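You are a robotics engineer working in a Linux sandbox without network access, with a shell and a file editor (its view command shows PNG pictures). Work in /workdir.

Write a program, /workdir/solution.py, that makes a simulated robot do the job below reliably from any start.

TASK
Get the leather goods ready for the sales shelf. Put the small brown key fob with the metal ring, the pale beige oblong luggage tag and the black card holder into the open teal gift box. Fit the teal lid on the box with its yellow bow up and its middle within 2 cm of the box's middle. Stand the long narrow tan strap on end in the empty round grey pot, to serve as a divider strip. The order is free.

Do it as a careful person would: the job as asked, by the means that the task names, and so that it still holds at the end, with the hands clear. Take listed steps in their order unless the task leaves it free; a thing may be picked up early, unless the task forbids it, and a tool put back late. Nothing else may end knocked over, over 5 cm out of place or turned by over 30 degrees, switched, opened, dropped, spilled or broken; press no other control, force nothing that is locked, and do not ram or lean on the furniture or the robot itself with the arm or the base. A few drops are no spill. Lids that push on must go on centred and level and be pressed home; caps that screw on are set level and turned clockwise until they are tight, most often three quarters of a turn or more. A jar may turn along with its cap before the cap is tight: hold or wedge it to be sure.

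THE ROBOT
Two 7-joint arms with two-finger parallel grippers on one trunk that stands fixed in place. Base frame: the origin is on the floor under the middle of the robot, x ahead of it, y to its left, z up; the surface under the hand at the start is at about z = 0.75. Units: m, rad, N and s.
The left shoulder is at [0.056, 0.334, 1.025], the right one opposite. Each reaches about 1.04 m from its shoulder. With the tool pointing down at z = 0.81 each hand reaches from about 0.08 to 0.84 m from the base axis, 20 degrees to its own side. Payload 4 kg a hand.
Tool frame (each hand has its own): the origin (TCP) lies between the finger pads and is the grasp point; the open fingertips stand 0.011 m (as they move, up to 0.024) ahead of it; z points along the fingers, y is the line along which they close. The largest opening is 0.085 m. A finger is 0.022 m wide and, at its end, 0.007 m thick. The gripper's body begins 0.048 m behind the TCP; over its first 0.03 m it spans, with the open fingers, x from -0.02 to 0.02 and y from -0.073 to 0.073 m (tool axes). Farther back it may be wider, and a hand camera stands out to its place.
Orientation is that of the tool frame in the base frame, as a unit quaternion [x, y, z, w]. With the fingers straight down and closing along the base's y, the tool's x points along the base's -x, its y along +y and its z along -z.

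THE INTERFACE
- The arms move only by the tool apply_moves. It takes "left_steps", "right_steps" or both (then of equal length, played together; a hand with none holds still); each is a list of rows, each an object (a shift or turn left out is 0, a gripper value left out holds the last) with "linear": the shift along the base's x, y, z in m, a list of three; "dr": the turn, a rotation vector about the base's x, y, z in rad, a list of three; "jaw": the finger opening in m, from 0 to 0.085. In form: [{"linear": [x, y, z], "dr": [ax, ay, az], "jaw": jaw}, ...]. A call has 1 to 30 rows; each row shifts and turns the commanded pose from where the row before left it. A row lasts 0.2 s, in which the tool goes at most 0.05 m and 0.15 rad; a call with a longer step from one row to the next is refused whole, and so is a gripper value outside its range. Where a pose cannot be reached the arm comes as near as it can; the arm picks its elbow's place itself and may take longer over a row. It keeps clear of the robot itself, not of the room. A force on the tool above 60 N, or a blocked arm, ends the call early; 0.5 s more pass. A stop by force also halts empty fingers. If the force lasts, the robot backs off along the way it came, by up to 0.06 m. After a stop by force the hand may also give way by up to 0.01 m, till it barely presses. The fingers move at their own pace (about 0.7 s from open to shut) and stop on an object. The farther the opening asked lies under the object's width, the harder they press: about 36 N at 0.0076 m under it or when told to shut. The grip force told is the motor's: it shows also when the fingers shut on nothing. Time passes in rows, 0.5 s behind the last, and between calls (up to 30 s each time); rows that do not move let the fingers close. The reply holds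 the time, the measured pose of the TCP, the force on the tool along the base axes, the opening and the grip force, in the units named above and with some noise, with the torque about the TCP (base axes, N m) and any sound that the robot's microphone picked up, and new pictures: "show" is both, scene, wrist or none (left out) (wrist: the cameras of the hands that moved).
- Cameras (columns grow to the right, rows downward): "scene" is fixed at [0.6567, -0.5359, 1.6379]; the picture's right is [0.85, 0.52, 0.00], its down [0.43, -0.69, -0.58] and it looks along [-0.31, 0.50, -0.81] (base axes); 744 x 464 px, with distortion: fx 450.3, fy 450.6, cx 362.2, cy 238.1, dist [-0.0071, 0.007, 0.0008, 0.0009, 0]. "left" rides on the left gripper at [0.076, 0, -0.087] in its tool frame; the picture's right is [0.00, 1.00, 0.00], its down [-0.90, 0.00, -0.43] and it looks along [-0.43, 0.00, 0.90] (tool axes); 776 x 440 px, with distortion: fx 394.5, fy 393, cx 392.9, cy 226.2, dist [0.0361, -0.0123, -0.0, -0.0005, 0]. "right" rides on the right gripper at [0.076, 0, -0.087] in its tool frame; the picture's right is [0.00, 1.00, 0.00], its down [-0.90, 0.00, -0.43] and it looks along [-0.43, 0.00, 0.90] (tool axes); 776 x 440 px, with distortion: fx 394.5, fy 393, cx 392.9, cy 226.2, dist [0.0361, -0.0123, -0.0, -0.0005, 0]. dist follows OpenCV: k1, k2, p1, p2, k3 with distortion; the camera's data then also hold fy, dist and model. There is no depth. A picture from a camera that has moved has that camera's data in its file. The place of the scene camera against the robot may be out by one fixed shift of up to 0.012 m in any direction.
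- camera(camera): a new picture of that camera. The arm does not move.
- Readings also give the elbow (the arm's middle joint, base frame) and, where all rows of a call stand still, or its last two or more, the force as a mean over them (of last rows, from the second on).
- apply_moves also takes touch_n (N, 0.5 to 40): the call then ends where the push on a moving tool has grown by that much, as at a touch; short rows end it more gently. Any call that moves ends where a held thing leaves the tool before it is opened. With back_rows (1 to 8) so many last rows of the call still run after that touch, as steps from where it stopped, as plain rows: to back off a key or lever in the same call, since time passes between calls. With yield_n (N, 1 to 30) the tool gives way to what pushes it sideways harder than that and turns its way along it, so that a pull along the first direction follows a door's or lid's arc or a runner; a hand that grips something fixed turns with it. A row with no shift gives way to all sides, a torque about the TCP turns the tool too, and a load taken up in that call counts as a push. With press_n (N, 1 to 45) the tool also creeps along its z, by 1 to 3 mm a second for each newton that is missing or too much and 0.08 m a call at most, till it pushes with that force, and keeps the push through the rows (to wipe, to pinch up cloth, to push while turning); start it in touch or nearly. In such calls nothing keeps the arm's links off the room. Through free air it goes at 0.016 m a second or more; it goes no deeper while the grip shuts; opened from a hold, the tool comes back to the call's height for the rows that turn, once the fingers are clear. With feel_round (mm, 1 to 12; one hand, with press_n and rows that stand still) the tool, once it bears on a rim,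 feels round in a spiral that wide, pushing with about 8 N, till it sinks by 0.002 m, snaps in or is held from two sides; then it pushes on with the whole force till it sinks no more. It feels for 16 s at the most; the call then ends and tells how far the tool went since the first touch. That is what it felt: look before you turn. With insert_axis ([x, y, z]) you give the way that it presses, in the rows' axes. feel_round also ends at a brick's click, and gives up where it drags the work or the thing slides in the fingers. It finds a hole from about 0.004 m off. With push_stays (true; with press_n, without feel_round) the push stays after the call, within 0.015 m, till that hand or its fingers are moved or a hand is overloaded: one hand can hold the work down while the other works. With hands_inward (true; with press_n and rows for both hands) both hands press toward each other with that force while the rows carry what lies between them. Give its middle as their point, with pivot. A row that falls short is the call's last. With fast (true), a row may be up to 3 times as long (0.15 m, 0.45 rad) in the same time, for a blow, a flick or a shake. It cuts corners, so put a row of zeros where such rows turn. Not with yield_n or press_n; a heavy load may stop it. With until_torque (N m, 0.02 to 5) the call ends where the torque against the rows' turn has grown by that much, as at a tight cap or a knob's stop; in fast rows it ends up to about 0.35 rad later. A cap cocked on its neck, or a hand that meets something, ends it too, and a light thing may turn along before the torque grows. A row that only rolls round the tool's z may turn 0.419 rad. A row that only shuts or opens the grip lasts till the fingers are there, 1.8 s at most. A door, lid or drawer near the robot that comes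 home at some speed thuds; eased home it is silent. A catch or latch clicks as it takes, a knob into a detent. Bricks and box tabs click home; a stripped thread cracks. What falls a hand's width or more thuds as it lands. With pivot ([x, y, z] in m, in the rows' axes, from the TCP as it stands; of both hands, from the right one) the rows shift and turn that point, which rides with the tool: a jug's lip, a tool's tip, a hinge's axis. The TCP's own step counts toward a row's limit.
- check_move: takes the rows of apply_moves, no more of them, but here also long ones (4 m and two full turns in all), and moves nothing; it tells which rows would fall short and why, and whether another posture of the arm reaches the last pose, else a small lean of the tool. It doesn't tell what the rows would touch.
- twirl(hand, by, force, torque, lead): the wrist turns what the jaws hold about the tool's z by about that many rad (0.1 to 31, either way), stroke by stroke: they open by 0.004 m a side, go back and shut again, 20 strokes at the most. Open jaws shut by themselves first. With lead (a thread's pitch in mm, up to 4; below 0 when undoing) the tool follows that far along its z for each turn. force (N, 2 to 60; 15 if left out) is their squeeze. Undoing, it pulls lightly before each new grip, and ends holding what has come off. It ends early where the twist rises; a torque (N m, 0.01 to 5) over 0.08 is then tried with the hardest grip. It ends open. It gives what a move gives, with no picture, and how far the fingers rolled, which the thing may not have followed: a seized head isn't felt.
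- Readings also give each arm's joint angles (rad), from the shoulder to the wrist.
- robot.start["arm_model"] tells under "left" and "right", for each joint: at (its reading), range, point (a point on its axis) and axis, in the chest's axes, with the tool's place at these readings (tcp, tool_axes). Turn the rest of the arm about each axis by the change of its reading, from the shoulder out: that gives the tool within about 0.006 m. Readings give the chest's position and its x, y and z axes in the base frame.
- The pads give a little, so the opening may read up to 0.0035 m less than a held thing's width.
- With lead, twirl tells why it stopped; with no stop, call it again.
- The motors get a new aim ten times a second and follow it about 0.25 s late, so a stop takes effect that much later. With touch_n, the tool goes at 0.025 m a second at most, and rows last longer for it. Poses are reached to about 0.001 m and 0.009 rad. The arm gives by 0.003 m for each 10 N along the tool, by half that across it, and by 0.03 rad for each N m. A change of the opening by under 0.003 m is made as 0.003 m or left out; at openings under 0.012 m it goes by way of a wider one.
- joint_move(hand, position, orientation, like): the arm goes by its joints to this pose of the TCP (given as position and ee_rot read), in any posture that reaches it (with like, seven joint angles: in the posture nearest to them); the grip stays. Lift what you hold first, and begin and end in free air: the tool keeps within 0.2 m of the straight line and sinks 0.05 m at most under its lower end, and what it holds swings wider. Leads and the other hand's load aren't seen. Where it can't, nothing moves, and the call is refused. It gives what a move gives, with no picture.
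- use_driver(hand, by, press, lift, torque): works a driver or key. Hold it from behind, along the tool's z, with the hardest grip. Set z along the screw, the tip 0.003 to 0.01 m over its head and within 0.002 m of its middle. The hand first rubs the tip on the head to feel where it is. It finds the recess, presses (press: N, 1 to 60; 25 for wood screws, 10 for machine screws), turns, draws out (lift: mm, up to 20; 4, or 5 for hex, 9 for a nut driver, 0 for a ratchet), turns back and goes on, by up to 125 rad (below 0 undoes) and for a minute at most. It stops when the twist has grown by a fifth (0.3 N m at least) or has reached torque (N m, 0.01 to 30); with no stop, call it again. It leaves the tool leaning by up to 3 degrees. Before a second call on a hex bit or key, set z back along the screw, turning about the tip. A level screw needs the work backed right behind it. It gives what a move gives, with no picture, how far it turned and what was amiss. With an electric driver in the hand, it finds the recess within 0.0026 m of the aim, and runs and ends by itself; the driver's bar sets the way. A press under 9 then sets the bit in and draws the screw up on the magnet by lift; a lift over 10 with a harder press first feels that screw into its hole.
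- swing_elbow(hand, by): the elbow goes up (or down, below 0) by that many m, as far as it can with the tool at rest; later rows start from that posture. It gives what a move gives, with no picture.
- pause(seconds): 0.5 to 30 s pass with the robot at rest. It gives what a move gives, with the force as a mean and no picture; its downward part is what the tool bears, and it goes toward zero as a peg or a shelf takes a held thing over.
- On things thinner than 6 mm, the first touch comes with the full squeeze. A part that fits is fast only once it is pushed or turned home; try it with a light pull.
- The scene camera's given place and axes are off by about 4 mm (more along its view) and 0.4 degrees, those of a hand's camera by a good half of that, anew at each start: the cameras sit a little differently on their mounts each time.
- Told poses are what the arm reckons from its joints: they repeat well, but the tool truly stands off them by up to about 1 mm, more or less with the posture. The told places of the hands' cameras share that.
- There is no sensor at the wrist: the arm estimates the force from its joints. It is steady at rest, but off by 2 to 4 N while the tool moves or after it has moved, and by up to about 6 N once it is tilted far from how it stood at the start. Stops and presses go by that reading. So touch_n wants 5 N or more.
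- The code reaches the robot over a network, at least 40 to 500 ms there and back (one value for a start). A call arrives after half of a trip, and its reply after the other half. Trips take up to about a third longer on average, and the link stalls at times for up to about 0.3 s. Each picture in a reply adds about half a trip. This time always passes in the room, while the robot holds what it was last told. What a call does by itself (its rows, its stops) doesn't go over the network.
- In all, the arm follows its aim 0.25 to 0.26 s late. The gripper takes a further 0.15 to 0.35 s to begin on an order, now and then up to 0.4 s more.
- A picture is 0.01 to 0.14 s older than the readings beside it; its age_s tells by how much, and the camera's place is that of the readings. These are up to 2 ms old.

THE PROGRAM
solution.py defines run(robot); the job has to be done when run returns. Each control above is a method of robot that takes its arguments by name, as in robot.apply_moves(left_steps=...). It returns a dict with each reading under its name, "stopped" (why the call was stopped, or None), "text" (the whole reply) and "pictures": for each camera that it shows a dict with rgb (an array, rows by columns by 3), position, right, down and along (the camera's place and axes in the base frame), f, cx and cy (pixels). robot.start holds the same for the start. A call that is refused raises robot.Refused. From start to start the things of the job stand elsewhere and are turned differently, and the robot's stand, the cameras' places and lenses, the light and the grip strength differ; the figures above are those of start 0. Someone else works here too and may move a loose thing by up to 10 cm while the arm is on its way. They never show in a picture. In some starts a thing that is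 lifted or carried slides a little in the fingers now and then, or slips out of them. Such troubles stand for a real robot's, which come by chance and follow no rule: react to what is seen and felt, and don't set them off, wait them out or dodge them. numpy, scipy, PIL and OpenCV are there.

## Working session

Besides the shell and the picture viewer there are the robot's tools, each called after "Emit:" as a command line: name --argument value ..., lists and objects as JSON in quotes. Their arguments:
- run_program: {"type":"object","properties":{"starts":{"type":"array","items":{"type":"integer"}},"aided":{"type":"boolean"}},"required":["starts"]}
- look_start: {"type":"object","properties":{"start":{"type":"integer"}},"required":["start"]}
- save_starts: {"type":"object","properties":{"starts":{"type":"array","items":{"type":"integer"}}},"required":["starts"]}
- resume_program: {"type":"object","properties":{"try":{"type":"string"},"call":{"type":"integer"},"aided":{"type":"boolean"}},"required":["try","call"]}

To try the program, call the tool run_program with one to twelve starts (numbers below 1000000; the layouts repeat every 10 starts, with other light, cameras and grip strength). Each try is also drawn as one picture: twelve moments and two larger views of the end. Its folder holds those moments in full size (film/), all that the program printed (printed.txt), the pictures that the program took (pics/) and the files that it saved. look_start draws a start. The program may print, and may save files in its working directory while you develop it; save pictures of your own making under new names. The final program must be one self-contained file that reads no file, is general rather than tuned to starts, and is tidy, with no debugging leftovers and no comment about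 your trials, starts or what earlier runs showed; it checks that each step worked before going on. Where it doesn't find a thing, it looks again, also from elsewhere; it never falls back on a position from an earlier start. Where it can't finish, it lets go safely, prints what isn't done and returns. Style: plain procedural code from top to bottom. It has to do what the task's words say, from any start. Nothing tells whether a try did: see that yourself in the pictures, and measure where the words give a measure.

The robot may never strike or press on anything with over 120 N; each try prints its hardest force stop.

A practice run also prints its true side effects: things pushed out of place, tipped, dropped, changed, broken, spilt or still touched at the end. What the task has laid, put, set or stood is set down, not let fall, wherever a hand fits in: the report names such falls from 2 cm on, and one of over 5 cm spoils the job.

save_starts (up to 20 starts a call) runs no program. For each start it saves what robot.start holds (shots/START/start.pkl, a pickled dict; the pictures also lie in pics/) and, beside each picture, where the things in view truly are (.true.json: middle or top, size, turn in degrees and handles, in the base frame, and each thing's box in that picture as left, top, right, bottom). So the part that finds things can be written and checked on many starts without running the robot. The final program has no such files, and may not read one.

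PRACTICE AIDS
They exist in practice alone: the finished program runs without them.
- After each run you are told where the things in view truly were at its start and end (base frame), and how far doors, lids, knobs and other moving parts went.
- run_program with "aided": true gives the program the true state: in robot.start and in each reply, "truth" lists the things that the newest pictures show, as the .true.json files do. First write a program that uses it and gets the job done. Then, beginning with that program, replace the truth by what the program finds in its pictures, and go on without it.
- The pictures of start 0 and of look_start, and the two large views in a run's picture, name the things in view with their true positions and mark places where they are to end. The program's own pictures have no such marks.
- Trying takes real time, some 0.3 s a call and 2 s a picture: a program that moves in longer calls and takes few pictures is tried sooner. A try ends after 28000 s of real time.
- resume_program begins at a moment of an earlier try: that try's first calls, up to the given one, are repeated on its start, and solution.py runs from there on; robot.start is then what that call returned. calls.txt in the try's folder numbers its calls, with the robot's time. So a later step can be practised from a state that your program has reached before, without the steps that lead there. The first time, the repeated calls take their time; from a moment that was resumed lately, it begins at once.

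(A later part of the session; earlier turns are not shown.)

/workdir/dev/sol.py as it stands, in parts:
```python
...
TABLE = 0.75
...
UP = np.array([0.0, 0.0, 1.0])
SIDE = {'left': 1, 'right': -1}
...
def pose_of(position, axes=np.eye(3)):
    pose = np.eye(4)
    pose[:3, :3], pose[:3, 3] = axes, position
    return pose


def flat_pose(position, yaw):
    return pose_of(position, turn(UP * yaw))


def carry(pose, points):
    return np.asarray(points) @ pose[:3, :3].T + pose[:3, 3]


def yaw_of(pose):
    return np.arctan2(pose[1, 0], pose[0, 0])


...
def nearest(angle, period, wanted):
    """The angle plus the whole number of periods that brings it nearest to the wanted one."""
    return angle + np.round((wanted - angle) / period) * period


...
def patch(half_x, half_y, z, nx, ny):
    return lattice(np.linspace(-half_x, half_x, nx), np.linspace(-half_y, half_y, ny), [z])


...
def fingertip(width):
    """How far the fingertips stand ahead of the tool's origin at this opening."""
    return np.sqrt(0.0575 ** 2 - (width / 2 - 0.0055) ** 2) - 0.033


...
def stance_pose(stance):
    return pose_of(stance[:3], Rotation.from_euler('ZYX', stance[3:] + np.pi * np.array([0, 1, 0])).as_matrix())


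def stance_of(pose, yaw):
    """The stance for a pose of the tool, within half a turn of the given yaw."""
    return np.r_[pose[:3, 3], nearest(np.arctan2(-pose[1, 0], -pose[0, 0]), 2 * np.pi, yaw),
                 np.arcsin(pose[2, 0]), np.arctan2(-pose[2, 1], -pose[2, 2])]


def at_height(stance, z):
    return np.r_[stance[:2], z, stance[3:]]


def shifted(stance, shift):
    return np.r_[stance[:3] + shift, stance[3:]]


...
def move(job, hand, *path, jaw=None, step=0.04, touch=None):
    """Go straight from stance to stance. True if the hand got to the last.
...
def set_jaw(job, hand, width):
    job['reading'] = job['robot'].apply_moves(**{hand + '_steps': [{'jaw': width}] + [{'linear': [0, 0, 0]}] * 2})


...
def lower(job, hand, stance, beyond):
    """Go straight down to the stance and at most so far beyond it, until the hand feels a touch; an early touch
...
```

Emit:
run_program --starts '[120,122,123,125,127,128]' --aided true

```text
start 120: the program ran to its end; ended at 1646 s after 941 calls; force stops 0; side effects: none; picture: runs/019_start120/film.png
truly, at the start (base frame, m): leather key fob middle [0.584, 0.253, 0.753], turned -170.0 degrees; gift box top [0.482, 0.11, 0.754], turned -161.0 degrees; leather luggage tag middle [0.448, -0.125, 0.751], turned 32.0 degrees; plain card holder middle [0.461, 0.365, 0.753], turned 125.0 degrees; box lid middle [0.645, -0.113, 0.776], turned -92.0 degrees; gift box middle [0.482, 0.11, 0.798], turned -161.0 degrees; leather strap middle [0.505, -0.003, 0.751], turned 85.0 degrees; brush pot top [0.492, -0.356, 0.754], turned -87.0 degrees; brush pot middle [0.492, -0.356, 0.792], turned -87.0 degrees; rivet press lever middle [0.828, 0.334, 1.039], turned to -0.0 degrees (shut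 0.0, open 55.0)
truly, at the end (base frame, m): leather key fob middle [0.451, 0.181, 0.754], turned -158.0 degrees; gift box top [0.484, 0.109, 0.754], turned -161.0 degrees; leather luggage tag middle [0.481, 0.112, 0.76], turned -25.0 degrees; plain card holder middle [0.492, 0.105, 0.757], turned -114.0 degrees; box lid middle [0.484, 0.109, 0.847], turned -71.0 degrees; gift box middle [0.484, 0.109, 0.798], turned -161.0 degrees; leather strap middle [0.5, -0.337, 0.819], turned 157.0 degrees; brush pot top [0.492, -0.356, 0.754], turned -87.0 degrees; brush pot middle [0.492, -0.356, 0.792], turned -87.0 degrees
truly, parts that move: rivet press lever turns from 0 (shut) to 55 (open) degrees: -0 at the start, -0 to -0 on the way, -0 at the end; rivet press ram slides from 0 (shut) to 26 (open) mm: -0 at the start, -0 to -0 on the way, -0 at the end; hot stamp ram slides from 0 (shut) to 26 (open) mm: -0 at the start, -0 to -0 on the way, -0 at the end; hot stamp lever turns from 0 (shut) to 55 (open) degrees: -0 at the start, -0 to -0 on the way, -0 at the end; hot stamp switch turns from -12 (shut) to 12 (open) degrees: -12 at the start, -12 to -12 on the way, -12 at the end
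Not done: key fob

start 122: the program ran to its end; ended at 2308 s after 1061 calls; force stops 0; side effects: brown holder was pushed out of place; whisker brown was pushed out of place; picture: runs/019_start122/film.png
truly, at the start (base frame, m): leather key fob middle [0.386, 0.355, 0.753], turned 179.0 degrees; gift box top [0.59, 0.1, 0.754], turned 90.0 degrees; leather luggage tag middle [0.434, -0.137, 0.751], turned -45.0 degrees; plain card holder middle [0.523, 0.244, 0.753], turned -88.0 degrees; box lid middle [0.612, -0.141, 0.776], turned 179.0 degrees; gift box middle [0.59, 0.1, 0.798], turned 90.0 degrees; leather strap middle [0.402, 0.027, 0.751], turned -10.0 degrees; brush pot top [0.457, -0.386, 0.754], turned -147.0 degrees; brush pot middle [0.457, -0.386, 0.792], turned -147.0 degrees; rivet press lever middle [0.828, 0.334, 1.039], turned to -0.0 degrees (shut 0.0, open 55.0)
truly, at the end (base frame, m): leather key fob middle [0.578, 0.232, 0.754], turned -167.0 degrees; box lid middle [0.585, 0.057, 0.847], turned 177.0 degrees; gift box middle [0.586, 0.057, 0.798], turned 87.0 degrees; leather strap middle [0.466, -0.369, 0.818], turned 153.0 degrees; brush pot top [0.457, -0.386, 0.754], turned -147.0 degrees; brush pot middle [0.457, -0.386, 0.792], turned -147.0 degrees; brown whisker middle [0.554, 0.209, 0.755], turned 51.0 degrees
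truly, parts that move: rivet press lever turns from 0 (shut) to 55 (open) degrees: -0 at the start, -0 to -0 on the way, -0 at the end; rivet press ram slides from 0 (shut) to 26 (open) mm: -0 at the start, -0 to -0 on the way, -0 at the end
Not done: key fob

start 123: the program ran to its end; ended at 2261 s after 1145 calls; force stops 0; side effects: none; picture: runs/019_start123/film.png
truly, at the start (base frame, m): leather key fob middle [0.365, 0.418, 0.753], turned 142.0 degrees; gift box top [0.54, 0.15, 0.754], turned 90.0 degrees; leather luggage tag middle [0.372, -0.369, 0.751], turned -63.0 degrees; plain card holder middle [0.413, 0.268, 0.753], turned 84.0 degrees; box lid middle [0.452, -0.074, 0.776], turned 14.0 degrees; gift box middle [0.54, 0.15, 0.798], turned 90.0 degrees; leather strap middle [0.348, -0.026, 0.751], turned 158.0 degrees; brush pot top [0.7, -0.2, 0.754], turned 50.0 degrees; rivet press lever middle [0.778, 0.384, 1.039], turned to -0.0 degrees (shut 0.0, open 55.0); brush pot middle [0.7, -0.2, 0.792], turned 50.0 degrees; rivet press ram middle [0.74, 0.35, 0.895], slid to -0.0 (shut 0.0, open 0.026)
truly, at the end (base frame, m): leather key fob middle [0.412, 0.108, 0.754], turned 77.0 degrees; box lid middle [0.542, 0.15, 0.847], turned 90.0 degrees; gift box middle [0.542, 0.15, 0.798], turned 90.0 degrees; leather strap middle [0.681, -0.312, 0.755], turned 88.0 degrees; brush pot top [0.7, -0.2, 0.754], turned 49.0 degrees; rivet press lever middle [0.778, 0.384, 1.039], turned to -0.0 degrees (shut 0.0, open 55.0)
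truly, parts that move: rivet press lever turns from 0 (shut) to 55 (open) degrees: -0 at the start, -0 to -0 on the way, -0 at the end; rivet press ram slides from 0 (shut) to 26 (open) mm: -0 at the start, -0 to -0 on the way, -0 at the end
Not done: key fob, strap

start 125: the program ran to its end; ended at 1457 s after 806 calls; force stops 0; side effects: none; picture: runs/019_start125/film.png
truly, at the start (base frame, m): leather key fob middle [0.528, 0.438, 0.753], turned -65.0 degrees; gift box top [0.54, 0.1, 0.754], turned 90.0 degrees; leather luggage tag middle [0.452, -0.377, 0.751], turned -155.0 degrees; plain card holder middle [0.431, 0.335, 0.753], turned -86.0 degrees; box lid middle [0.433, -0.219, 0.776], turned -154.0 degrees; gift box middle [0.54, 0.1, 0.798], turned 90.0 degrees; leather strap middle [0.408, 0.155, 0.751], turned 19.0 degrees; rivet press lever middle [0.778, 0.334, 1.039], turned to -0.0 degrees (shut 0.0, open 55.0); rivet press ram middle [0.74, 0.3, 0.895], slid to -0.0 (shut 0.0, open 0.026); brush pot middle [0.537, -0.367, 0.792], turned -84.0 degrees; brown whisker middle [0.638, 0.204, 0.756], turned -62.0 degrees; brown whisker middle [0.644, 0.155, 0.756], turned 74.0 degrees; brown nose middle [0.651, 0.181, 0.755], turned 96.0 degrees; brown cat holder middle [0.644, 0.18, 0.753], turned 96.0 degrees; crooked brown whisker middle [0.659, 0.209, 0.756], turned 144.0 degrees
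truly, at the end (base frame, m): leather key fob middle [0.534, 0.206, 0.754], turned -174.0 degrees; gift box top [0.518, 0.117, 0.754], turned 104.0 degrees; leather luggage tag middle [0.519, 0.118, 0.761], turned -31.0 degrees; plain card holder middle [0.514, 0.122, 0.757], turned 58.0 degrees; box lid middle [0.518, 0.118, 0.847], turned -166.0 degrees; gift box middle [0.518, 0.117, 0.798], turned 104.0 degrees; leather strap middle [0.544, -0.351, 0.817], turned -23.0 degrees; brush pot middle [0.537, -0.367, 0.792], turned -84.0 degrees; rivet press lever middle [0.778, 0.334, 1.039], turned to -0.0 degrees (shut 0.0, open 55.0); rivet press ram middle [0.74, 0.3, 0.895], slid to -0.0 (shut 0.0, open 0.026); nylon mallet middle [0.693, 0.413, 0.77], turned -1.0 degrees
truly, parts that move: rivet press lever turns from 0 (shut) to 55 (open) degrees: -0 at the start, -0 to -0 on the way, -0 at the end; rivet press ram slides from 0 (shut) to 26 (open) mm: -0 at the start, -0 to -0 on the way, -0 at the end; hot stamp lever turns from 0 (shut) to 55 (open) degrees: -0 at the start, -0 to -0 on the way, -0 at the end; hot stamp ram slides from 0 (shut) to 26 (open) mm: -0 at the start, -0 to -0 on the way, -0 at the end
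Not done: key fob

start 127: the program ran to its end; ended at 1428 s after 738 calls; force stops 0; side effects: none; picture: runs/019_start127/film.png
truly, at the start (base frame, m): leather key fob middle [0.581, 0.233, 0.753], turned -30.0 degrees; gift box top [0.59, 0.1, 0.754], turned 90.0 degrees; leather luggage tag middle [0.576, -0.4, 0.751], turned 101.0 degrees; plain card holder middle [0.417, 0.386, 0.753], turned 37.0 degrees; box lid middle [0.685, -0.242, 0.776], turned 175.0 degrees; gift box middle [0.59, 0.1, 0.798], turned 90.0 degrees; leather strap middle [0.435, -0.058, 0.751], turned -10.0 degrees; brush pot top [0.433, -0.318, 0.754], turned -129.0 degrees; brush pot middle [0.433, -0.318, 0.792], turned -129.0 degrees; brown whisker middle [0.688, 0.205, 0.756], turned -62.0 degrees; brown whisker middle [0.694, 0.155, 0.756], turned 74.0 degrees; brown nose middle [0.701, 0.181, 0.755], turned 96.0 degrees; brown cat holder middle [0.693, 0.18, 0.753], turned 96.0 degrees; rivet press ram middle [0.79, 0.3, 0.895], slid to -0.0 (shut 0.0, open 0.026); crooked brown whisker middle [0.709, 0.209, 0.756], turned 144.0 degrees; brown whisker middle [0.713, 0.157, 0.756], turned -62.0 degrees
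truly, at the end (base frame, m): leather key fob middle [0.57, 0.113, 0.766], turned 57.0 degrees; gift box top [0.576, 0.123, 0.754], turned 103.0 degrees; leather luggage tag middle [0.576, 0.122, 0.761], turned -32.0 degrees; plain card holder middle [0.581, 0.126, 0.756], turned 51.0 degrees; box lid middle [0.576, 0.124, 0.847], turned -168.0 degrees; gift box middle [0.576, 0.123, 0.798], turned 103.0 degrees; leather strap middle [0.441, -0.336, 0.818], turned -154.0 degrees; brush pot top [0.434, -0.318, 0.754], turned -130.0 degrees; brush pot middle [0.434, -0.318, 0.792], turned -130.0 degrees
truly, parts that move: rivet press ram slides from 0 (shut) to 26 (open) mm: -0 at the start, -0 to -0 on the way, -0 at the end; rivet press lever turns from 0 (shut) to 55 (open) degrees: -0 at the start, -0 to -0 on the way, -0 at the end
The goods are in the closed box and the strap stands in the pot.

start 128: the program ran to its end; ended at 2369 s after 1349 calls; force stops 0; side effects: gift box was pushed out of place; thread caddy was pushed out of place; gift box was dropped, not set down; picture: runs/019_start128/film.png
truly, at the start (base frame, m): leather key fob middle [0.443, 0.379, 0.753], turned 62.0 degrees; gift box top [0.328, 0.048, 0.754], turned 16.0 degrees; leather luggage tag middle [0.483, -0.307, 0.751], turned 66.0 degrees; plain card holder middle [0.329, 0.264, 0.753], turned 149.0 degrees; box lid middle [0.518, -0.011, 0.776], turned -32.0 degrees; gift box middle [0.328, 0.048, 0.798], turned 16.0 degrees; leather strap middle [0.322, -0.155, 0.751], turned 80.0 degrees; rivet press lever middle [0.728, 0.334, 1.039], turned to -0.0 degrees (shut 0.0, open 55.0); rivet press ram middle [0.69, 0.3, 0.895], slid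 to -0.0 (shut 0.0, open 0.026); brown whisker middle [0.588, 0.205, 0.756], turned -62.0 degrees; brush pot middle [0.596, -0.218, 0.792], turned 146.0 degrees; crooked brown whisker middle [0.609, 0.209, 0.756], turned 144.0 degrees; brown nose middle [0.601, 0.181, 0.755], turned 96.0 degrees; brown cat holder middle [0.593, 0.18, 0.753], turned 96.0 degrees; brown whisker middle [0.594, 0.155, 0.756], turned 74.0 degrees; nylon mallet middle [0.643, 0.414, 0.77], turned -1.0 degrees
truly, at the end (base frame, m): leather key fob middle [0.443, 0.379, 0.753], turned 62.0 degrees; gift box top [0.743, 0.048, 0.761], turned 172.0 degrees; leather luggage tag middle [0.483, -0.307, 0.751], turned 66.0 degrees; plain card holder middle [0.766, 0.042, 0.762], turned -98.0 degrees; box lid middle [0.583, 0.125, 0.78], turned -8.0 degrees; gift box middle [0.745, 0.046, 0.805], turned 172.0 degrees; leather strap middle [0.62, 0.024, 0.777], turned 178.0 degrees; brush pot top [0.596, -0.218, 0.754], turned 146.0 degrees; rivet press lever middle [0.728, 0.334, 1.039], turned to -0.0 degrees (shut 0.0, open 55.0); rivet press ram middle [0.69, 0.3, 0.895], slid to -0.0 (shut 0.0, open 0.026); hot stamp lever middle [0.719, 0.576, 1.05], turned to -0.0 degrees (shut 0.0, open 55.0); nylon mallet middle [0.643, 0.414, 0.77], turned -1.0 degrees; brush pot middle [0.596, -0.218, 0.792], turned 146.0 degrees; hot stamp press middle [0.672, 0.535, 0.862], turned 90.0 degrees; hot stamp ram middle [0.7, 0.535, 0.872], slid to -0.0 (shut 0.0, open 0.026); brown whisker middle [0.588, 0.206, 0.756], turned -62.0 degrees
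truly, parts that move: rivet press lever turns from 0 (shut) to 55 (open) degrees: -0 at the start, -0 to -0 on the way, -0 at the end; rivet press ram slides from 0 (shut) to 26 (open) mm: -0 at the start, -0 to -0 on the way, -0 at the end; hot stamp lever turns from 0 (shut) to 55 (open) degrees: -0 at the start, -0 to -0 on the way, -0 at the end; hot stamp ram slides from 0 (shut) to 26 (open) mm: -0 at the start, -0 to -0 on the way, -0 at the end
Not done: card holder, luggage tag, key fob, lid, strap
```

```bash
cd /workdir; python dev/inj.py 019; python dev/ev.py 019 1500
```

```text
120    68 holder wall 0.113  z0.753 t0 shot 12  | ?? regrip
120   140 holder wall 0.087  z0.753 t0 shot 17  box(5 -113) | ?m? regrip
120   204 holder wall 0.121  z0.753 t0 shot 23  box(-4 -148) |  regrip
120   280 tag    wall 0.094  z0.754 t177 shot 31  box(17 152) lid(-69 -133) | ??bm? regrip
120   379 tag    wall 0.134  z0.754 t177 shot 38  box(-4 110) | ?m?Sm? regrip
120   480 tag    wall 0.098  z0.751 t180 shot 47  box(-2 97) | S?m??b?b?b?b?bm?m? regrip
120   805 fob    wall 0.078  z0.754 t175 shot 71  box(-9 -87) | S?m??m??m??m??m??m??m??m??m??m?m? regrip
120  1284 fob    wall 0.083  z0.754 t175 shot 109  box(8 -79) | S? FAIL
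120  1444 strap  pivot       z0.751 t0 shot 126  | S? regrip
120  1535 strap  pivot       z0.751 t0 shot 135  pot(-136 70) | S? regrip
122    87 holder wall 0.122  z0.786 t68 shot 12  box(86 -2) | SFm??m? regrip
122   244 holder wall 0.116  z0.752 t177 shot 23  box(114 3) | ??m? regrip
122   341 holder wall 0.110  z0.753 t0 shot 30  box(122 12) | ?m? regrip
122   432 holder wall 0.121  z0.753 t0 shot 36  box(104 6) | S?m? regrip
122   590 tag    wall 0.101  z0.751 t180 shot 47  box(18 122) | ?m? regrip
122   680 tag    wall 0.079  z0.754 t4 shot 53  box(-15 158) | S??bm??b?b?b?bm??bm??bm? regrip
122  1150 tag    wall 0.076  z0.760 t177 shot 77  box(12 -8) |  DONE
122  1193 fob    wall 0.097  z0.754 t3 shot 80  box(110 -63) | S?S??Sm???b?b?m??m?m??bm?m?m?m??b?bm??b?bm? FAIL
122  2149 strap  pivot       z0.751 t0 shot 139  | S? regrip
122  2227 strap  pivot       z0.751 t0 shot 148  pot(-118 -66) |  regrip
123   112 holder wall 0.103  z0.753 t0 shot 15  box(105 -3) | S?S??S?m? regrip
123   246 holder onlid       z0.768 t23 shot 30  lid(-20 106) | SFm?SFm??Sm? regrip
123   433 holder wall 0.115  z0.753 t0 shot 45  box(4 105) | ?m? regrip
123   570 tag    wall 0.117  z0.751 t0 shot 55  box(-103 3) lid(112 97) | ?m? regrip
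123   648 tag    wall 0.100  z0.751 t0 shot 61  box(-104 -15) lid(129 92) | ?m? regrip
123   730 tag    onlid       z0.751 t0 shot 67  lid(3 -108) | m? regrip
123   873 fob    wall 0.078  z0.753 t0 shot 74  box(40 119) | ? regrip
123   922 fob    wall 0.098  z0.753 t0 shot 79  box(-15 88) | ?m? regrip
123  1012 fob    wall 0.122  z0.754 t175 shot 85  box(-33 84) | ?m??m??m??m??m??m??m?m?m??m? FAIL
123  1562 strap  pivot       z0.751 t0 shot 123  | ??b???m?m? regrip
123  1851 strap  pivot       z0.754 t8 shot 144  pot(-52 -64) | ?m?SFm?SFm?SFm?S? FAIL
125    71 holder wall 0.082  z0.753 t0 shot 12  box(103 3) | S??m?? regrip
125   176 holder wall 0.124  z0.753 t0 shot 24  box(113 -5) | S?m??? regrip
125   311 holder wall 0.097  z0.753 t0 shot 37  box(103 2) | S??m?? regrip
125   495 tag    wall 0.113  z0.751 t0 shot 54  pot(14 -126) |  regrip
125   527 tag    wall 0.124  z0.751 t0 shot 56  | ? regrip
125   567 tag    wall 0.093  z0.751 t0 shot 59  box(-101 4) | S?m? regrip
125   719 fob    wall 0.104  z0.754 t175 shot 72  box(91 4) | S?m??m??m??m??m??m?m??m??m??m??Sm?? FAIL
125  1296 strap  pivot       z0.751 t0 shot 122  pot(-140 7) | S? regrip
125  1373 strap  pivot       z0.751 t0 shot 134  pot(-138 98) | S? regrip
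127    83 holder wall 0.096  z0.753 t0 shot 12  box(-7 104) | ?m??S? regrip
127   220 holder wall 0.100  z0.753 t0 shot 23  |  regrip
127   257 holder wall 0.090  z0.752 t177 shot 25  box(-2 111) | S?m? regrip
127   337 holder wall 0.102  z0.752 t177 shot 31  box(14 105) | ?m? regrip
127   532 tag    wall 0.093  z0.751 t180 shot 45  | ??b regrip
127   620 tag    wall 0.109  z0.751 t180 shot 51  box(-105 -2) | ?m? regrip
127   702 tag    wall 0.130  z0.751 t180 shot 57  box(-101 -3) | ?m? regrip
127   860 fob    wall 0.076  z0.754 t175 shot 67  | S? regrip
127   939 fob    wall 0.134  z0.753 t0 shot 76  box(92 38) | S?m? regrip
127  1027 fob    wall 0.077  z0.753 t0 shot 84  box(86 32) | S?m? regrip
127  1248 strap  pivot       z0.751 t0 shot 103  | S? regrip
127  1328 strap  pivot       z0.751 t0 shot 112  | S? regrip
128   116 holder wall 0.118  z0.753 t0 shot 15  box(1 114) | ?m? regrip
128   193 holder wall 0.081  z0.752 t177 shot 21  box(8 126) | S?m? regrip
128   268 holder wall 0.121  z0.752 t177 shot 27  box(11 105) | S?m? regrip
128   847 strap  pivot       z0.751 t180 shot 107  lid(17 -130) pot(159 1) | ? regrip
128   918 strap  pivot       z0.773 t161 shot 115  lid(51 -93) pot(126 -37) | SFm?SFm?SFm?SFm?SFm?SFm?SFm?SFm?SFm?SFm?SFm?SFm?SFm?SFm?SFm?SFm?SFm?SFm?SFm?SFm?SFm? FAIL
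120 63:holder+ noroute 68:back 90:holder? 105:holder? 134:holder+ noroute 140:back no 153:holder? no 162:slide 180:holder? 200:holder+ noroute 204:back no 232:holder+ 242:LOST[0.8531] 246:shifted 246:back OK 274:tag+ noroute 280:back no 293:tag? 316:tag? 316:back 320:short 328:slide 350:tag? 374:tag+ noroute 379:back no 391:tag? no 401:slide 424:tag? 433:search-tag 446:slide 446:tag? 474:tag+ noroute 480:back no 492:search-tag 500:tag? no 508:slide 530:tag? 556:tag? 556:back 586:tag? 586:back 614:tag? 614:back 646:tag? 646:back 674:tag? 674:back 686:slide 706:tag? 712:slide 732:tag? 756:tag+ OK 799:fob+ noroute 805:back no 817:search-fob 833:fob? no 847:slide 870:fob? 880:fob? no 894:slide 913:fob? 920:fob? no 933:slide 953:fob? 957:fob? no 968:slide 990:fob? 1000:fob? no 1013:slide 1033:fob? 1041:fob? no 1052:slide 1071:fob? 1076:fob? no 1088:slide 1107:fob? 1111:fob? no 1120:slide 1140:fob? 1148:fob? no 1160:slide 1182:fob? 1192:fob? no 1204:slide 1224:fob? 1233:slide 1255:fob? 1278:fob+ noroute 1284:back no 1296:search-fob 1312:fob? no no 1351:lid+ OK 1397:strap? 1433:strap+ noroute 1444:back no 1483:search-strap 1489:strap? 1524:strap+ noroute 1535:back no 1573:search-strap 1579:strap? 1614:strap+ OK
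122 78:holder+ noroute 87:back no 106:search-holder 128:slide 158:holder? 170:holder? no 184:slide 208:holder? 238:holder+ noroute 244:back no 260:holder? no 274:holder? 283:slide 306:holder? 335:holder+ noroute 341:back no 357:holder? no 369:slide 392:holder? 426:holder+ noroute 432:back no 450:search-holder 456:holder? no 471:slide 495:holder? 524:holder+ OK 582:tag+ noroute 590:back no 605:tag? no 618:slide 642:tag? 673:tag+ noroute 680:back no 695:search-tag 706:tag? 735:tag? 735:back 755:slide 786:tag? 818:tag? 818:back 857:tag? 857:back 900:tag? 900:back 940:tag? 940:back 955:slide 977:tag? 1008:tag? 1008:back 1023:slide 1045:tag? 1076:tag? 1076:back 1092:slide 1115:tag? 1141:tag+ noroute 1150:back OK 1186:fob+ noroute 1193:back no 1210:search-fob 1214:fob? no 1227:search-fob 1252:short 1252:fob? no 1288:short 1288:fob? no 1305:search-fob 1309:slide 1337:fob? 1348:fob? no 1381:short 1387:fob? 1387:back 1393:short no 1429:fob? 1429:back no 1464:short 1464:fob? no 1479:slide 1507:fob? no 1521:fob? no 1534:slide 1561:fob? no 1574:slide 1602:fob? no 1631:short 1637:fob? 1637:back 1639:short 1645:short no 1659:slide 1686:fob? 1698:slide 1728:fob? 1738:slide 1760:fob? no 1774:slide 1797:fob? 1829:fob? 1829:back no 1870:fob? 1870:back 1882:slide 1905:fob? 1934:fob? 1934:back 1971:fob? 1971:back 1985:slide 2010:fob? no 2044:lid+ OK 2089:search-strap 2099:strap? 2135:strap+ noroute 2149:back no 2181:search-strap 2187:strap? 2218:strap+ noroute 2227:back no 2277:strap+ OK
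123 64:holder? 76:holder? 104:holder+ noroute 112:back no 127:search-holder 142:holder? 150:search-holder 155:holder? no 166:holder? 172:search-holder 177:holder? no 190:slide 213:holder? 239:holder+ noroute 246:back 258:search-holder 278:slide 304:holder? 311:search-holder 331:slide 355:holder? 363:holder? 372:search-holder 377:slide 400:holder? 426:holder+ noroute 433:back no 445:holder? no 456:slide 481:holder? 511:holder+ OK 562:tag+ noroute 570:back no 584:tag? no 594:slide 617:tag? 643:tag+ noroute 648:back no 661:tag? no 673:slide 696:tag? 723:tag+ noroute 730:back 741:slide 763:short 765:short 766:short 766:tag? 768:short 770:short 771:short 808:tag+ OK 865:fob+ noroute 873:back no 886:fob? no 914:fob+ noroute 922:back no 938:fob? no 953:slide 976:fob? 1006:fob+ noroute 1012:back no 1028:fob? no 1043:slide 1065:fob? 1079:fob? no 1094:slide 1118:fob? 1131:fob? no 1142:slide 1164:fob? 1174:fob? no 1184:slide 1204:fob? 1215:fob? no 1227:slide 1251:fob? 1265:fob? no 1277:slide 1298:fob? 1305:fob? no 1316:slide 1340:fob? 1352:slide 1373:fob? no 1383:slide 1405:fob? 1412:fob? no 1423:slide 1443:fob? no 1472:lid+ OK 1516:strap? 1550:strap+ noroute 1562:back no 1594:strap? 1621:strap? 1621:back 1663:short 1663:strap? 1698:short 1698:strap? 1737:short 1737:strap? 1757:slide 1778:strap? 1790:slide 1810:strap? 1840:strap+ noroute 1851:back no 1880:strap? no 1905:slide 1928:strap? no 1951:search-strap 1970:slide 1996:strap? no 2019:search-strap 2037:slide 2063:strap? no 2086:search-s
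125 63:holder+ noroute 71:back no 84:search-holder 101:holder? no 113:holder? 120:slide 142:holder? 148:holder? 171:holder+ noroute 176:back no 188:search-holder 206:holder? no 219:slide 242:holder? 264:holder? 278:holder? 305:holder+ noroute 311:back no 325:search-holder 343:holder? no 359:holder? 369:slide 390:holder? 400:holder? 423:holder+ OK 452:slide 471:tag? 492:tag+ noroute 495:back 520:tag+ noroute 527:back 536:tag? 562:tag+ noroute 567:back no 579:search-tag 587:tag? no 597:slide 618:tag? 644:tag+ OK 683:fob? 711:fob+ noroute 719:back no 732:search-fob 748:fob? no 762:slide 782:fob? 792:fob? no 802:slide 823:fob? 830:fob? no 843:slide 864:fob? 875:fob? no 886:slide 910:fob? 920:fob? no 931:slide 955:fob? 963:fob? no 974:slide 992:fob? no 1001:slide 1022:fob? 1029:fob? no 1041:slide 1061:fob? no 1071:fob? no 1082:slide 1101:fob? no 1111:fob? no 1123:slide 1143:fob? 1150:fob? no 1160:search-fob 1163:slide 1186:fob? 1194:fob? no no 1221:lid+ OK 1276:strap+ noroute 1296:back no 1323:search-strap 1326:strap? no 1362:strap+ noroute 1373:back no 1397:search-strap 1401:strap? 1427:strap+ OK
127 76:holder+ noroute 83:back no 100:holder? no 111:slide 135:holder? 157:holder? no 174:search-holder 185:holder? 216:holder+ noroute 220:back 250:holder+ noroute 257:back no 271:search-holder 276:holder? 284:slide 305:holder? 330:holder+ noroute 337:back no 351:holder? no 364:slide 386:holder? 414:holder+ 421:shifted 440:shifted 442:shifted 456:short 459:short 460:shifted 475:short 478:shifted 490:short OK 525:tag+ noroute 532:back no 549:tag? 578:tag? 578:back 583:short 614:tag+ noroute 620:back no 633:tag? no 644:slide 667:tag? 696:tag+ noroute 702:back no 716:tag? no 728:slide 753:short 754:short 755:short 755:tag? 756:short 757:short 758:short 786:tag+ 791:LOST[0.8844] 791:back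 OK 805:slide 826:fob? 853:fob+ noroute 860:back no 876:search-fob 906:fob? 932:fob+ noroute 939:back no 954:search-fob 959:fob? no 970:slide 992:fob? no 1022:fob+ noroute 1027:back no 1042:search-fob 1062:fob? no 1076:slide 1098:fob? 1127:fob+ OK 1176:lid+ OK 1237:strap+ noroute 1248:back no 1283:search-strap 1290:strap? 1316:strap+ noroute 1328:back no 1357:search-strap 1364:strap? 1394:strap+ OK
128 66:holder? 81:holder? 110:holder+ noroute 116:back no 129:holder? no 140:slide 162:holder? 187:holder+ noroute 193:back no 207:search-holder 211:holder? 218:slide 240:holder? 263:holder+ noroute 268:back no 280:search-holder 293:holder? no 304:slide 327:holder? 350:holder+ 356:shifted 365:shifted 374:shifted 383:shifted 393:shifted 402:shifted 408:back 454:holder+ 460:shifted 469:shifted 478:shifted 487:shifted 503:shifted 512:LOST[0.7953] 518:search-box no 594:search-box 648:search-box 702:search-box 756:search-box 837:strap+ noroute 847:back no 874:strap? 903:strap+ noroute 918:back no 946:search-strap 970:slide 991:strap? no 1013:search-strap 1032:slide 1059:strap? no 1081:search-strap 1100:slide 1123:strap? no 1143:search-strap 1162:slide 1187:strap? no 1215:search-strap 1239:slide 1261:strap? no 1285:search-strap 1305:slide 1326:strap? no 1350:search-strap 1374:slide 1397:strap? no 1424:search-strap 1448:slide 1470:strap? no 1497:search-strap 1521:slide 1543:strap? no 1567:search-strap 1587:slide 1607:strap? no 1632:search-strap 1657:slide 1679:strap? no 1707:search-strap 1731:slide 1753:strap? no 1776:search-strap 1794:slide 1818:strap? no 1838:search-strap 1858:slide 1882:strap? no 1902:search-strap 1919:slide 1950:strap? 1967:search-strap 1993:slide 2025:strap? 2042:search-strap 2067:slide 2094:strap? 2111:search-strap 2136:slide 2160:short 2162:short 2163:short 2163:strap?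 2165:short 2166:short 2167:short no 2193:search-strap 2212:slide 2234:strap? 2250:search-strap 
```

```bash
cd /workdir; awk '$1>=833 && $1<=1290' runs/019_start120/log.txt | grep -E "lower|TRUE|SHORT|STOP" | cut -c1-250 | sed 's/ J \[[^]]*\]//; s/left \[.*TRUE key/ TRUE key/' | head -40; echo; awk '$1>=750 && $1<=1000' runs/019_start125/log.txt | grep -E "lower|TRUE|SHORT|STOP" | cut -c1-250 | sed 's/ J \[[^]]*\]//; s/left \[.*TRUE key/ TRUE key/' | head -20; python dev/rs.py 019_start120 76 77 79 80
```

```text
  864    = lower  left [0.4521 0.1996 0.7768 3.465 0 -0.55] 0.008 -> 0.002102
  880   shot 79  TRUE key fob [0.458, 0.21, 0.754] y-149 t175
  908    = lower  left [0.4472 0.2051 0.7794 1.496 0.3 0] 0.008 -> 0.002895
  947    = lower  left [0.4495 0.2058 0.7794 2.097 0.3 0] 0.008 -> 0.002795
  984    = lower  left [0.4455 0.2152 0.7768 3.496 0 -0.55] 0.008 -> 0.002302
 1000   shot 88  TRUE key fob [0.459, 0.209, 0.754] y-151 t175
 1027    = lower  left [0.4516 0.2145 0.7768 2.695 0 -0.55] 0.008 -> 0.001902
 1041   shot 91  TRUE key fob [0.454, 0.226, 0.754] y-150 t175
 1066    = lower  left [0.4438 0.2214 0.7794 1.732 0.3 0] 0.008 -> 0.002695
 1102    = lower  left [0.4444 0.2219 0.7794 1.134 0.3 0] 0.008 -> 0.002995
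 1135    = lower  left [0.4463 0.2224 0.7794 2.333 0.3 0] 0.008 -> 0.002695
 1148   shot 100  TRUE key fob [0.455, 0.226, 0.754] y-152 t175
 1177    = lower  left [0.4416 0.2315 0.7768 3.532 0 -0.55] 0.008 -> 0.002202
 1219    = lower  left [0.4482 0.2306 0.7768 2.532 0 -0.55] 0.008 -> 0.001802
 1233   shot 106  TRUE key fob [0.453, 0.236, 0.754] y-152 t175
 1250    = lower  left [0.4461 0.2349 0.7772 2.559 0 0] 0.008 -> 0.003364
 1264   shot 107  TRUE key fob [0.466, 0.267, 0.754] y-152 t175
 1275   = lower  left [0.4572 0.2613 0.7731 0.4866 0 0] 0.006 -> -2.486e-05
 1289  shot 109  TRUE key fob [0.451, 0.181, 0.754] y-158 t175

  776    = lower  left [0.5198 0.2056 0.7768 0.7272 0 0.55] 0.008 -> 0.001002
  792   shot 80  TRUE key fob [0.536, 0.193, 0.754] y165 t175
  816    = lower  left [0.523 0.1975 0.7794 1.528 0.3 0] 0.008 -> 0.001895
  857    = lower  left [0.5203 0.207 0.7768 0.1243 0 0.55] 0.008 -> 0.001102
  904    = lower  left [0.5184 0.207 0.7768 3.93 0 -0.55] 0.008 -> 0.001102
  948    = lower  left [0.5208 0.2087 0.7768 3.328 0 -0.55] 0.008 -> 0.001202
  963   shot 92  TRUE key fob [0.534, 0.189, 0.754] y157 t175
  990    = lower  left [0.5244 0.2055 0.7768 2.723 0 -0.55] 0.008 -> 0.0113
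```

View /workdir/view/s.png

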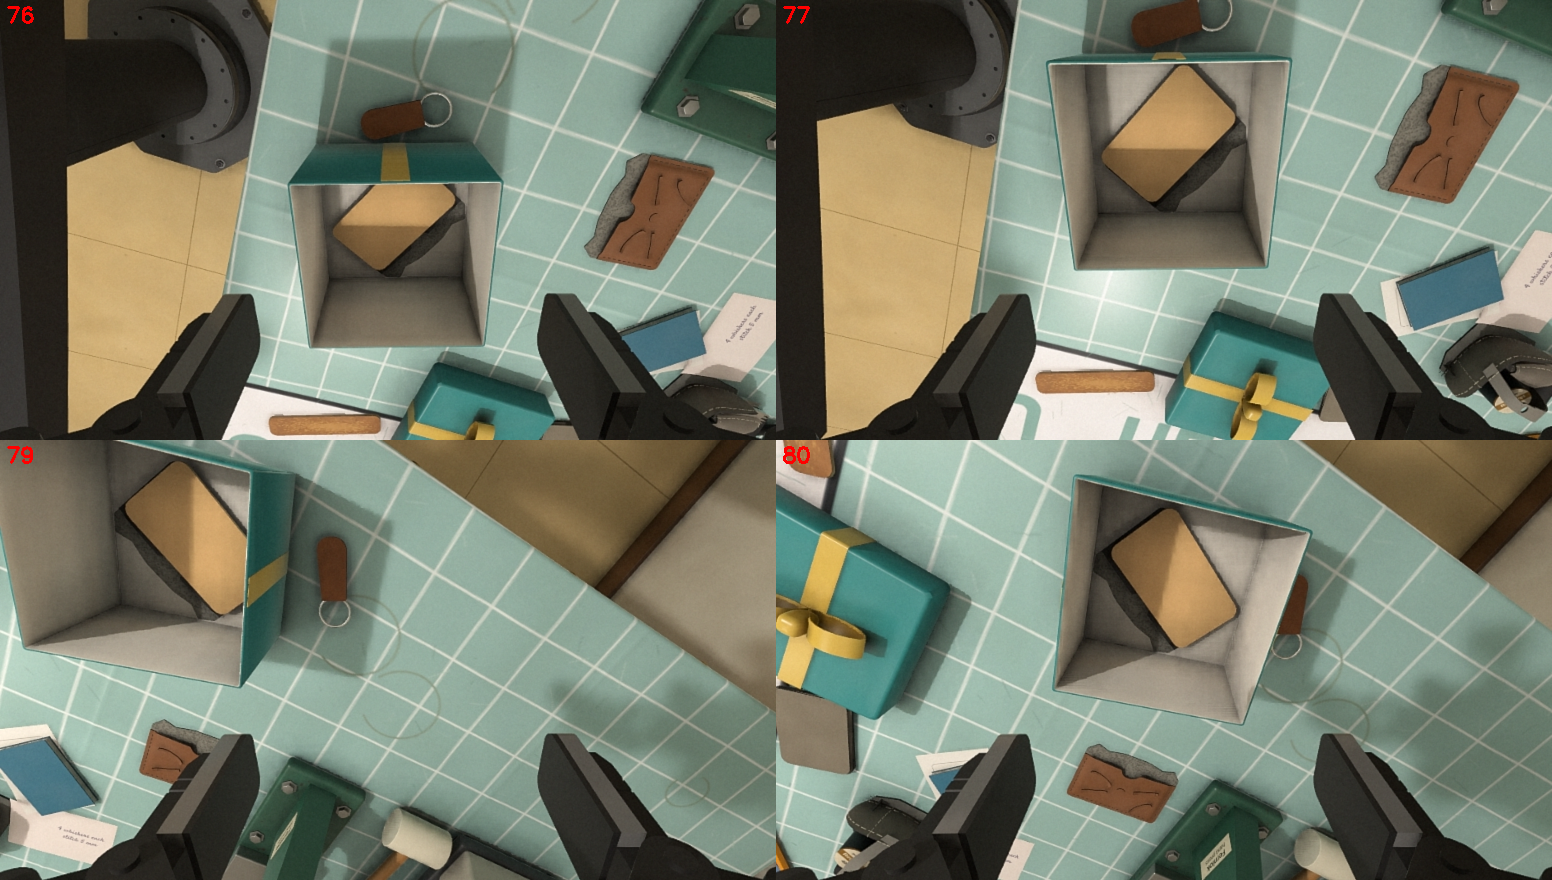

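```bash
cd /workdir; grep -nE "^ *[0-9]+" runs/019_start120/calls.txt | awk 'NR<3'; awk '{ if ($0 ~ /126[0-9]\.[0-9]/) print }' runs/019_start120/calls.txt | cut -c1-150 | head
```

```text
1:1 1.2 s apply_moves
2:2 2.2 s pause
714 1260.5 s joint_move
715 1260.6 s check_move
716 1263.1 s apply_moves
717 1264.2 s pause
718 1264.2 s camera
719 1264.6 s check_move
720 1266.0 s apply_moves
```

```bash
cd /workdir/dev; cat > x3.py <<'E'

def run(robot):
    job={'robot':robot,'reading':robot.start,'aim':{h:stance_of(pose_of(robot.start[h+'_position'],Rotation.from_quat(robot.start[h+'_ee_rot']).as_matrix()),0) for h in SIDE}}
    h='left'
    def truth():
        t=[t for t in robot.camera(camera=h)['truth'] if t['name']=='leather key fob'][0]
        return flat_pose(np.r_[t['centre'][:2],TABLE],np.radians(t['yaw'])),t['tilt']
    tips=patch(0.011,0.006,fingertip(0),2,2)
    home=np.array([0.44,0.29,0])
    set_jaw(job,h,0)
    for lean,dyaw,off,along,press in (((0,-0.55),0,0.0055,0,0.0025),((0,-0.55),0,0,0,0.0025),((0,-0.55),0,0.0055,0,0.006),((0,-0.55),0,0.0055,0.014,0.0025),((0,-0.55),0,0.003,0.014,0.005),
                                      ((0.3,0),np.pi/2,0.0055,0,0.0025),((0.3,0),np.pi/2,0,0,0.0025),((0.3,0),np.pi/2,0.0055,0,0.006),((0.3,0),np.pi/2,0.004,0.012,0.005),((0,0),0,0,0,0.0025)):
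        P,tilt=truth(); c=carry(P,[0.011,0,0])
        y=P[:3,1]*np.sign(P[:3,1]@(home-c)); 
        out=[]
        for k in range(4):
            angles=nearest(yaw_of(P)+k*np.pi/2,2*np.pi,2.3),*lean
            R=stance_pose(np.r_[0,0,0,angles]); out.append((-(R[:3,2]@y)-0.001*abs(angles[0]-2),angles,R))
        _,angles,R=max(out,key=lambda o:o[0])
        corners=carry(R,tips); spot=c+UP*0.003+y*off+P[:3,0]*along
        st=np.r_[spot-corners[corners[:,2]<corners[:,2].min()+0.001].mean(0),angles]
        move(job,h,at_height(st,0.84)); hi=lower(job,h,st,0.008)
        pr=shifted(job['aim'][h],-press*UP); move(job,h,pr); f=job['reading']['left_force']
        move(job,h,shifted(pr,y*0.04),step=0.005); f2=job['reading']['left_force']
        move(job,h,at_height(job['aim'][h],0.86)); move(job,h,np.r_[job['aim'][h][:4],0,0])
        Q,t2=truth(); print(lean,off,along,press,'hi %.4f'%hi,f,f2,'moved %.0f'%(1000*(carry(Q,[0.011,0,0])-c)@y),'turn %.0f'%np.degrees(yaw_of(Q)-yaw_of(P)),tilt,t2)
E
cat sol.py x3.py > ../solution.py
```

```text
(no output)
```

Emit:
resume_program --try "019_start120" --call 718 --aided true

```text
start 120: the program ran to its end; ended at 1394 s after 91 calls; force stops 0; side effects: none; picture: runs/020_start120/film.png
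truly, at the start (base frame, m): leather key fob middle [0.584, 0.253, 0.753], turned -170.0 degrees; gift box top [0.482, 0.11, 0.754], turned -161.0 degrees; leather luggage tag middle [0.448, -0.125, 0.751], turned 32.0 degrees; plain card holder middle [0.461, 0.365, 0.753], turned 125.0 degrees; box lid middle [0.645, -0.113, 0.776], turned -92.0 degrees; gift box middle [0.482, 0.11, 0.798], turned -161.0 degrees; leather strap middle [0.505, -0.003, 0.751], turned 85.0 degrees; brush pot top [0.492, -0.356, 0.754], turned -87.0 degrees; brush pot middle [0.492, -0.356, 0.792], turned -87.0 degrees; rivet press lever middle [0.828, 0.334, 1.039], turned to -0.0 degrees (shut 0.0, open 55.0)
truly, at the end (base frame, m): leather key fob middle [0.465, 0.278, 0.754], turned -161.0 degrees; gift box top [0.484, 0.109, 0.754], turned -161.0 degrees; leather luggage tag middle [0.481, 0.112, 0.76], turned -25.0 degrees; plain card holder middle [0.492, 0.105, 0.757], turned -114.0 degrees; box lid middle [0.648, -0.114, 0.776], turned -93.0 degrees; gift box middle [0.484, 0.109, 0.798], turned -161.0 degrees; leather strap middle [0.494, -0.173, 0.751], turned 109.0 degrees; brush pot top [0.492, -0.356, 0.754], turned -87.0 degrees; nylon mallet middle [0.743, 0.413, 0.77], turned -1.0 degrees; brown cat holder middle [0.694, 0.18, 0.753], turned 96.0 degrees; rivet press ram middle [0.79, 0.3, 0.895], slid to -0.0 (shut 0.0, open 0.026); brush pot middle [0.492, -0.356, 0.792], turned -87.0 degrees; hot stamp press middle [0.772, 0.535, 0.862], turned 90.0 degrees; rivet press lever middle [0.828, 0.334, 1.039], turned to -0.0 degrees (shut 0.0, open 55.0); hot stamp ram middle [0.8, 0.535, 0.872], slid to -0.0 (shut 0.0, open 0.026); memo pad middle [0.788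, 0.056, 0.754], turned 136.0 degrees
truly, parts that move: rivet press lever turns from 0 (shut) to 55 (open) degrees: -0 at the start, -0 to -0 on the way, -0 at the end; rivet press ram slides from 0 (shut) to 26 (open) mm: -0 at the start, -0 to -0 on the way, -0 at the end; hot stamp ram slides from 0 (shut) to 26 (open) mm: -0 at the start, -0 to -0 on the way, -0 at the end
(0, -0.55) 0.0055 0 0.0025 hi 0.0020 [0.1, 1.6, 3.8] [0.9, 1.7, -1.1] moved -1 turn -1 175 175
(0, -0.55) 0 0 0.0025 hi 0.0020 [-1.6, 0.0, 5.3] [-1.5, 1.0, -0.2] moved -0 turn -1 175 175
(0, -0.55) 0.0055 0 0.006 hi 0.0017 [-1.6, -0.3, 11.8] [2.2, -2.0, 3.3] moved 0 turn -1 175 175
(0, -0.55) 0.0055 0.014 0.0025 hi 0.0008 [-0.4, 0.9, 5.4] [0.5, -0.7, -0.6] moved 0 turn 0 175 175
(0, -0.55) 0.003 0.014 0.005 hi 0.0012 [-0.8, 1.2, 10.7] [1.8, -1.4, 2.9] moved 1 turn 0 175 175
(0.3, 0) 0.0055 0 0.0025 hi 0.0025 [-0.8, 0.2, 5.7] [0.6, 0.5, -0.6] moved 0 turn -1 175 175
(0.3, 0) 0 0 0.0025 hi 0.0030 [-1.5, -0.2, 6.7] [0.3, -0.3, -0.1] moved 0 turn 0 175 175
(0.3, 0) 0.0055 0 0.006 hi 0.0029 [-3.0, -0.2, 13.0] [1.8, -2.0, 2.0] moved -0 turn 0 175 175
(0.3, 0) 0.004 0.012 0.005 hi 0.0019 [-1.3, 0.1, 11.4] [1.4, -2.1, 3.3] moved -1 turn -1 175 175
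(0, 0) 0 0 0.0025 hi 0.0029 [-1.2, 0.0, 6.9] [-0.8, -0.5, -0.9] moved 13 turn -4 175 175
```

```bash
cd /workdir/dev; python - <<'E'
s=open('x3.py').read()
a=s.index("    for lean,dyaw"); 
s=s[:a]+'''    for lean,mode,sign,off,press in (((0,-0.55),'drag',1,0.002,0.0025),((0,-0.55),'drag',-1,0.002,0.0025),((0.3,0),'drag',1,0.004,0.0025),((0.3,0),'drag',-1,0.004,0.0025),
                                     ((0,-0.55),'push',1,0.003,0),((0,-0.55),'push',-1,0.003,0),((0,-0.55),'push',1,0.0,0),((0,-0.55),'push',-1,0.0,0),
                                     ((0,0),'side',1,0,0),((0,0),'side',-1,0,0),((0,-0.55),'trail',1,-0.005,0.0025),((0,0),'trail',1,-0.008,0.0025)):
        P,tilt=truth(); c=carry(P,[0.011,0,0])
        y=P[:3,1]*np.sign(P[1,1]); x=P[:3,0]*sign
        out=[]
        for k in range(4):
            angles=nearest(yaw_of(P)+k*np.pi/2,2*np.pi,2.3),*lean
            R=stance_pose(np.r_[0,0,0,angles]); out.append(((R[:3,2]@y)-0.001*abs(angles[0]-2),angles,R))
        _,angles,R=max(out,key=lambda o:o[0])
        corners=carry(R,tips); spot=c+UP*0.003+y*off; sh=x*0.05
        if mode=='push': spot=spot-x*0.062-UP*0.003; sh=x*0.09
        if mode=='side': spot=spot-y*sign*0.027-UP*0.003; sh=y*sign*0.05
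        if mode=='trail': sh=y*0.04
        st=np.r_[spot-corners[corners[:,2]<corners[:,2].min()+0.001].mean(0),angles]
        move(job,h,at_height(st,0.84)); hi=lower(job,h,st,0.008)
        pr=shifted(job['aim'][h],-press*UP); move(job,h,pr); f=job['reading']['left_force']
        move(job,h,shifted(pr,sh),step=0.005); f2=job['reading']['left_force']
        move(job,h,at_height(job['aim'][h],0.86)); move(job,h,np.r_[job['aim'][h][:4],0,0])
        Q,t2=truth(); d=carry(Q,[0.011,0,0])-c; print(lean,mode,sign,off,'hi %.4f'%hi,f,f2,'moved %.0f %.0f'%(1000*d@x,1000*d@y),'turn %.0f'%np.degrees(yaw_of(Q)-yaw_of(P)),tilt,t2,Q[:2,3])
'''
open('x3.py','w').write(s)
E
cat sol.py x3.py > ../solution.py
```

```text
(no output)
```

Emit:
resume_program --try "019_start120" --call 718 --aided true

```text
start 120: the program ran to its end; ended at 1436 s after 111 calls; force stops 0; side effects: none; picture: runs/021_start120/film.png
truly, at the start (base frame, m): leather key fob middle [0.584, 0.253, 0.753], turned -170.0 degrees; gift box top [0.482, 0.11, 0.754], turned -161.0 degrees; leather luggage tag middle [0.448, -0.125, 0.751], turned 32.0 degrees; plain card holder middle [0.461, 0.365, 0.753], turned 125.0 degrees; box lid middle [0.645, -0.113, 0.776], turned -92.0 degrees; gift box middle [0.482, 0.11, 0.798], turned -161.0 degrees; leather strap middle [0.505, -0.003, 0.751], turned 85.0 degrees; brush pot top [0.492, -0.356, 0.754], turned -87.0 degrees; brush pot middle [0.492, -0.356, 0.792], turned -87.0 degrees; rivet press lever middle [0.828, 0.334, 1.039], turned to -0.0 degrees (shut 0.0, open 55.0)
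truly, at the end (base frame, m): leather key fob middle [0.645, 0.416, 0.753], turned 112.0 degrees; gift box top [0.478, 0.095, 0.754], turned -159.0 degrees; leather luggage tag middle [0.475, 0.099, 0.76], turned -23.0 degrees; plain card holder middle [0.486, 0.092, 0.757], turned -112.0 degrees; box lid middle [0.648, -0.114, 0.776], turned -93.0 degrees; gift box middle [0.478, 0.095, 0.798], turned -159.0 degrees; leather strap middle [0.494, -0.173, 0.751], turned 109.0 degrees; brush pot top [0.492, -0.356, 0.754], turned -87.0 degrees; nylon mallet middle [0.773, 0.427, 0.77], turned 0.0 degrees; hot stamp press middle [0.773, 0.539, 0.862], turned 89.0 degrees; hot stamp ram middle [0.801, 0.539, 0.872], slid to -0.0 (shut 0.0, open 0.026); rivet press ram middle [0.79, 0.3, 0.895], slid to -0.0 (shut 0.0, open 0.026); hot stamp switch middle [0.892, 0.495, 0.783], turned to -12.0 degrees (shut -12.0, open 12.0); rivet press lever middle [0.828, 0.334, 1.039], turned to -0.0 degrees (shut 0.0, open 55.0); brown cat holder middle [0.694, 0.18, 0.753], turned 96.0 degrees; hot stamp lever middle [0.821, 0.58, 1.05], turned to -0.0 degrees (shut 0.0, open 55.0)
truly, parts that move: rivet press lever turns from 0 (shut) to 55 (open) degrees: -0 at the start, -0 to -0 on the way, -0 at the end; rivet press ram slides from 0 (shut) to 26 (open) mm: -0 at the start, -0 to -0 on the way, -0 at the end; hot stamp ram slides from 0 (shut) to 26 (open) mm: -0 at the start, -0 to -0 on the way, -0 at the end; hot stamp switch turns from -12 (shut) to 12 (open) degrees: -12 at the start, -12 to -12 on the way, -12 at the end; hot stamp lever turns from 0 (shut) to 55 (open) degrees: -0 at the start, -0 to -0 on the way, -0 at the end
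(0, -0.55) drag 1 0.002 hi 0.0488 [-0.8, 1.4, 5.5] [-2.0, -0.1, -1.9] moved 0 0 turn 0 175 175 [0.466 0.267]
(0, -0.55) drag -1 0.002 hi 0.0020 [-2.3, -0.5, 5.6] [-5.2, -3.3, 6.4] moved 47 -0 turn 0 175 175 [0.508 0.289]
(0.3, 0) drag 1 0.004 hi 0.0023 [0.5, 0.1, 6.4] [-0.2, -0.6, 0.0] moved 0 -1 turn -1 175 175 [0.508 0.288]
(0.3, 0) drag -1 0.004 hi 0.0024 [-1.8, 0.4, 6.3] [-3.8, -2.5, 7.4] moved 49 -1 turn 1 175 175 [0.552 0.31 ]
(0, -0.55) push 1 0.003 hi inf [-3.9, -0.1, 1.7] [-0.2, -0.9, -0.5] moved 0 0 turn 0 175 175 [0.552 0.31 ]
(0, -0.55) push -1 0.003 hi -0.0011 [-1.8, -0.3, 0.1] [-19.2, -7.9, 5.9] moved 52 -2 turn -5 175 175 [0.599 0.332]
(0, -0.55) push 1 0.0 hi inf [-3.5, -0.4, 1.3] [-0.9, -1.0, 0.0] moved 0 0 turn 0 175 175 [0.599 0.332]
(0, -0.55) push -1 0.0 hi -0.0011 [-1.1, -0.8, -0.2] [-2.1, 0.0, -1.6] moved 10 24 turn 335 175 175 [0.6   0.353]
(0, 0) side 1 0 hi -0.0001 [0.3, -0.2, 0.6] [0.4, 0.3, 0.1] moved -7 50 turn -43 175 175 [0.606 0.395]
(0, 0) side -1 0 hi 0.0462 [-0.8, -3.3, 2.1] [0.4, -0.5, -0.3] moved 0 0 turn 0 175 175 [0.606 0.395]
(0, -0.55) trail 1 -0.005 hi 0.0022 [-1.8, 0.7, 5.0] [-1.6, -0.9, 4.3] moved -1 24 turn -6 175 175 [0.623 0.411]
(0, 0) trail 1 -0.008 hi 0.0037 [-2.1, -0.4, 4.9] [-20.0, -23.8, 10.0] moved -10 23 turn -17 175 177 [0.645 0.416]
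```

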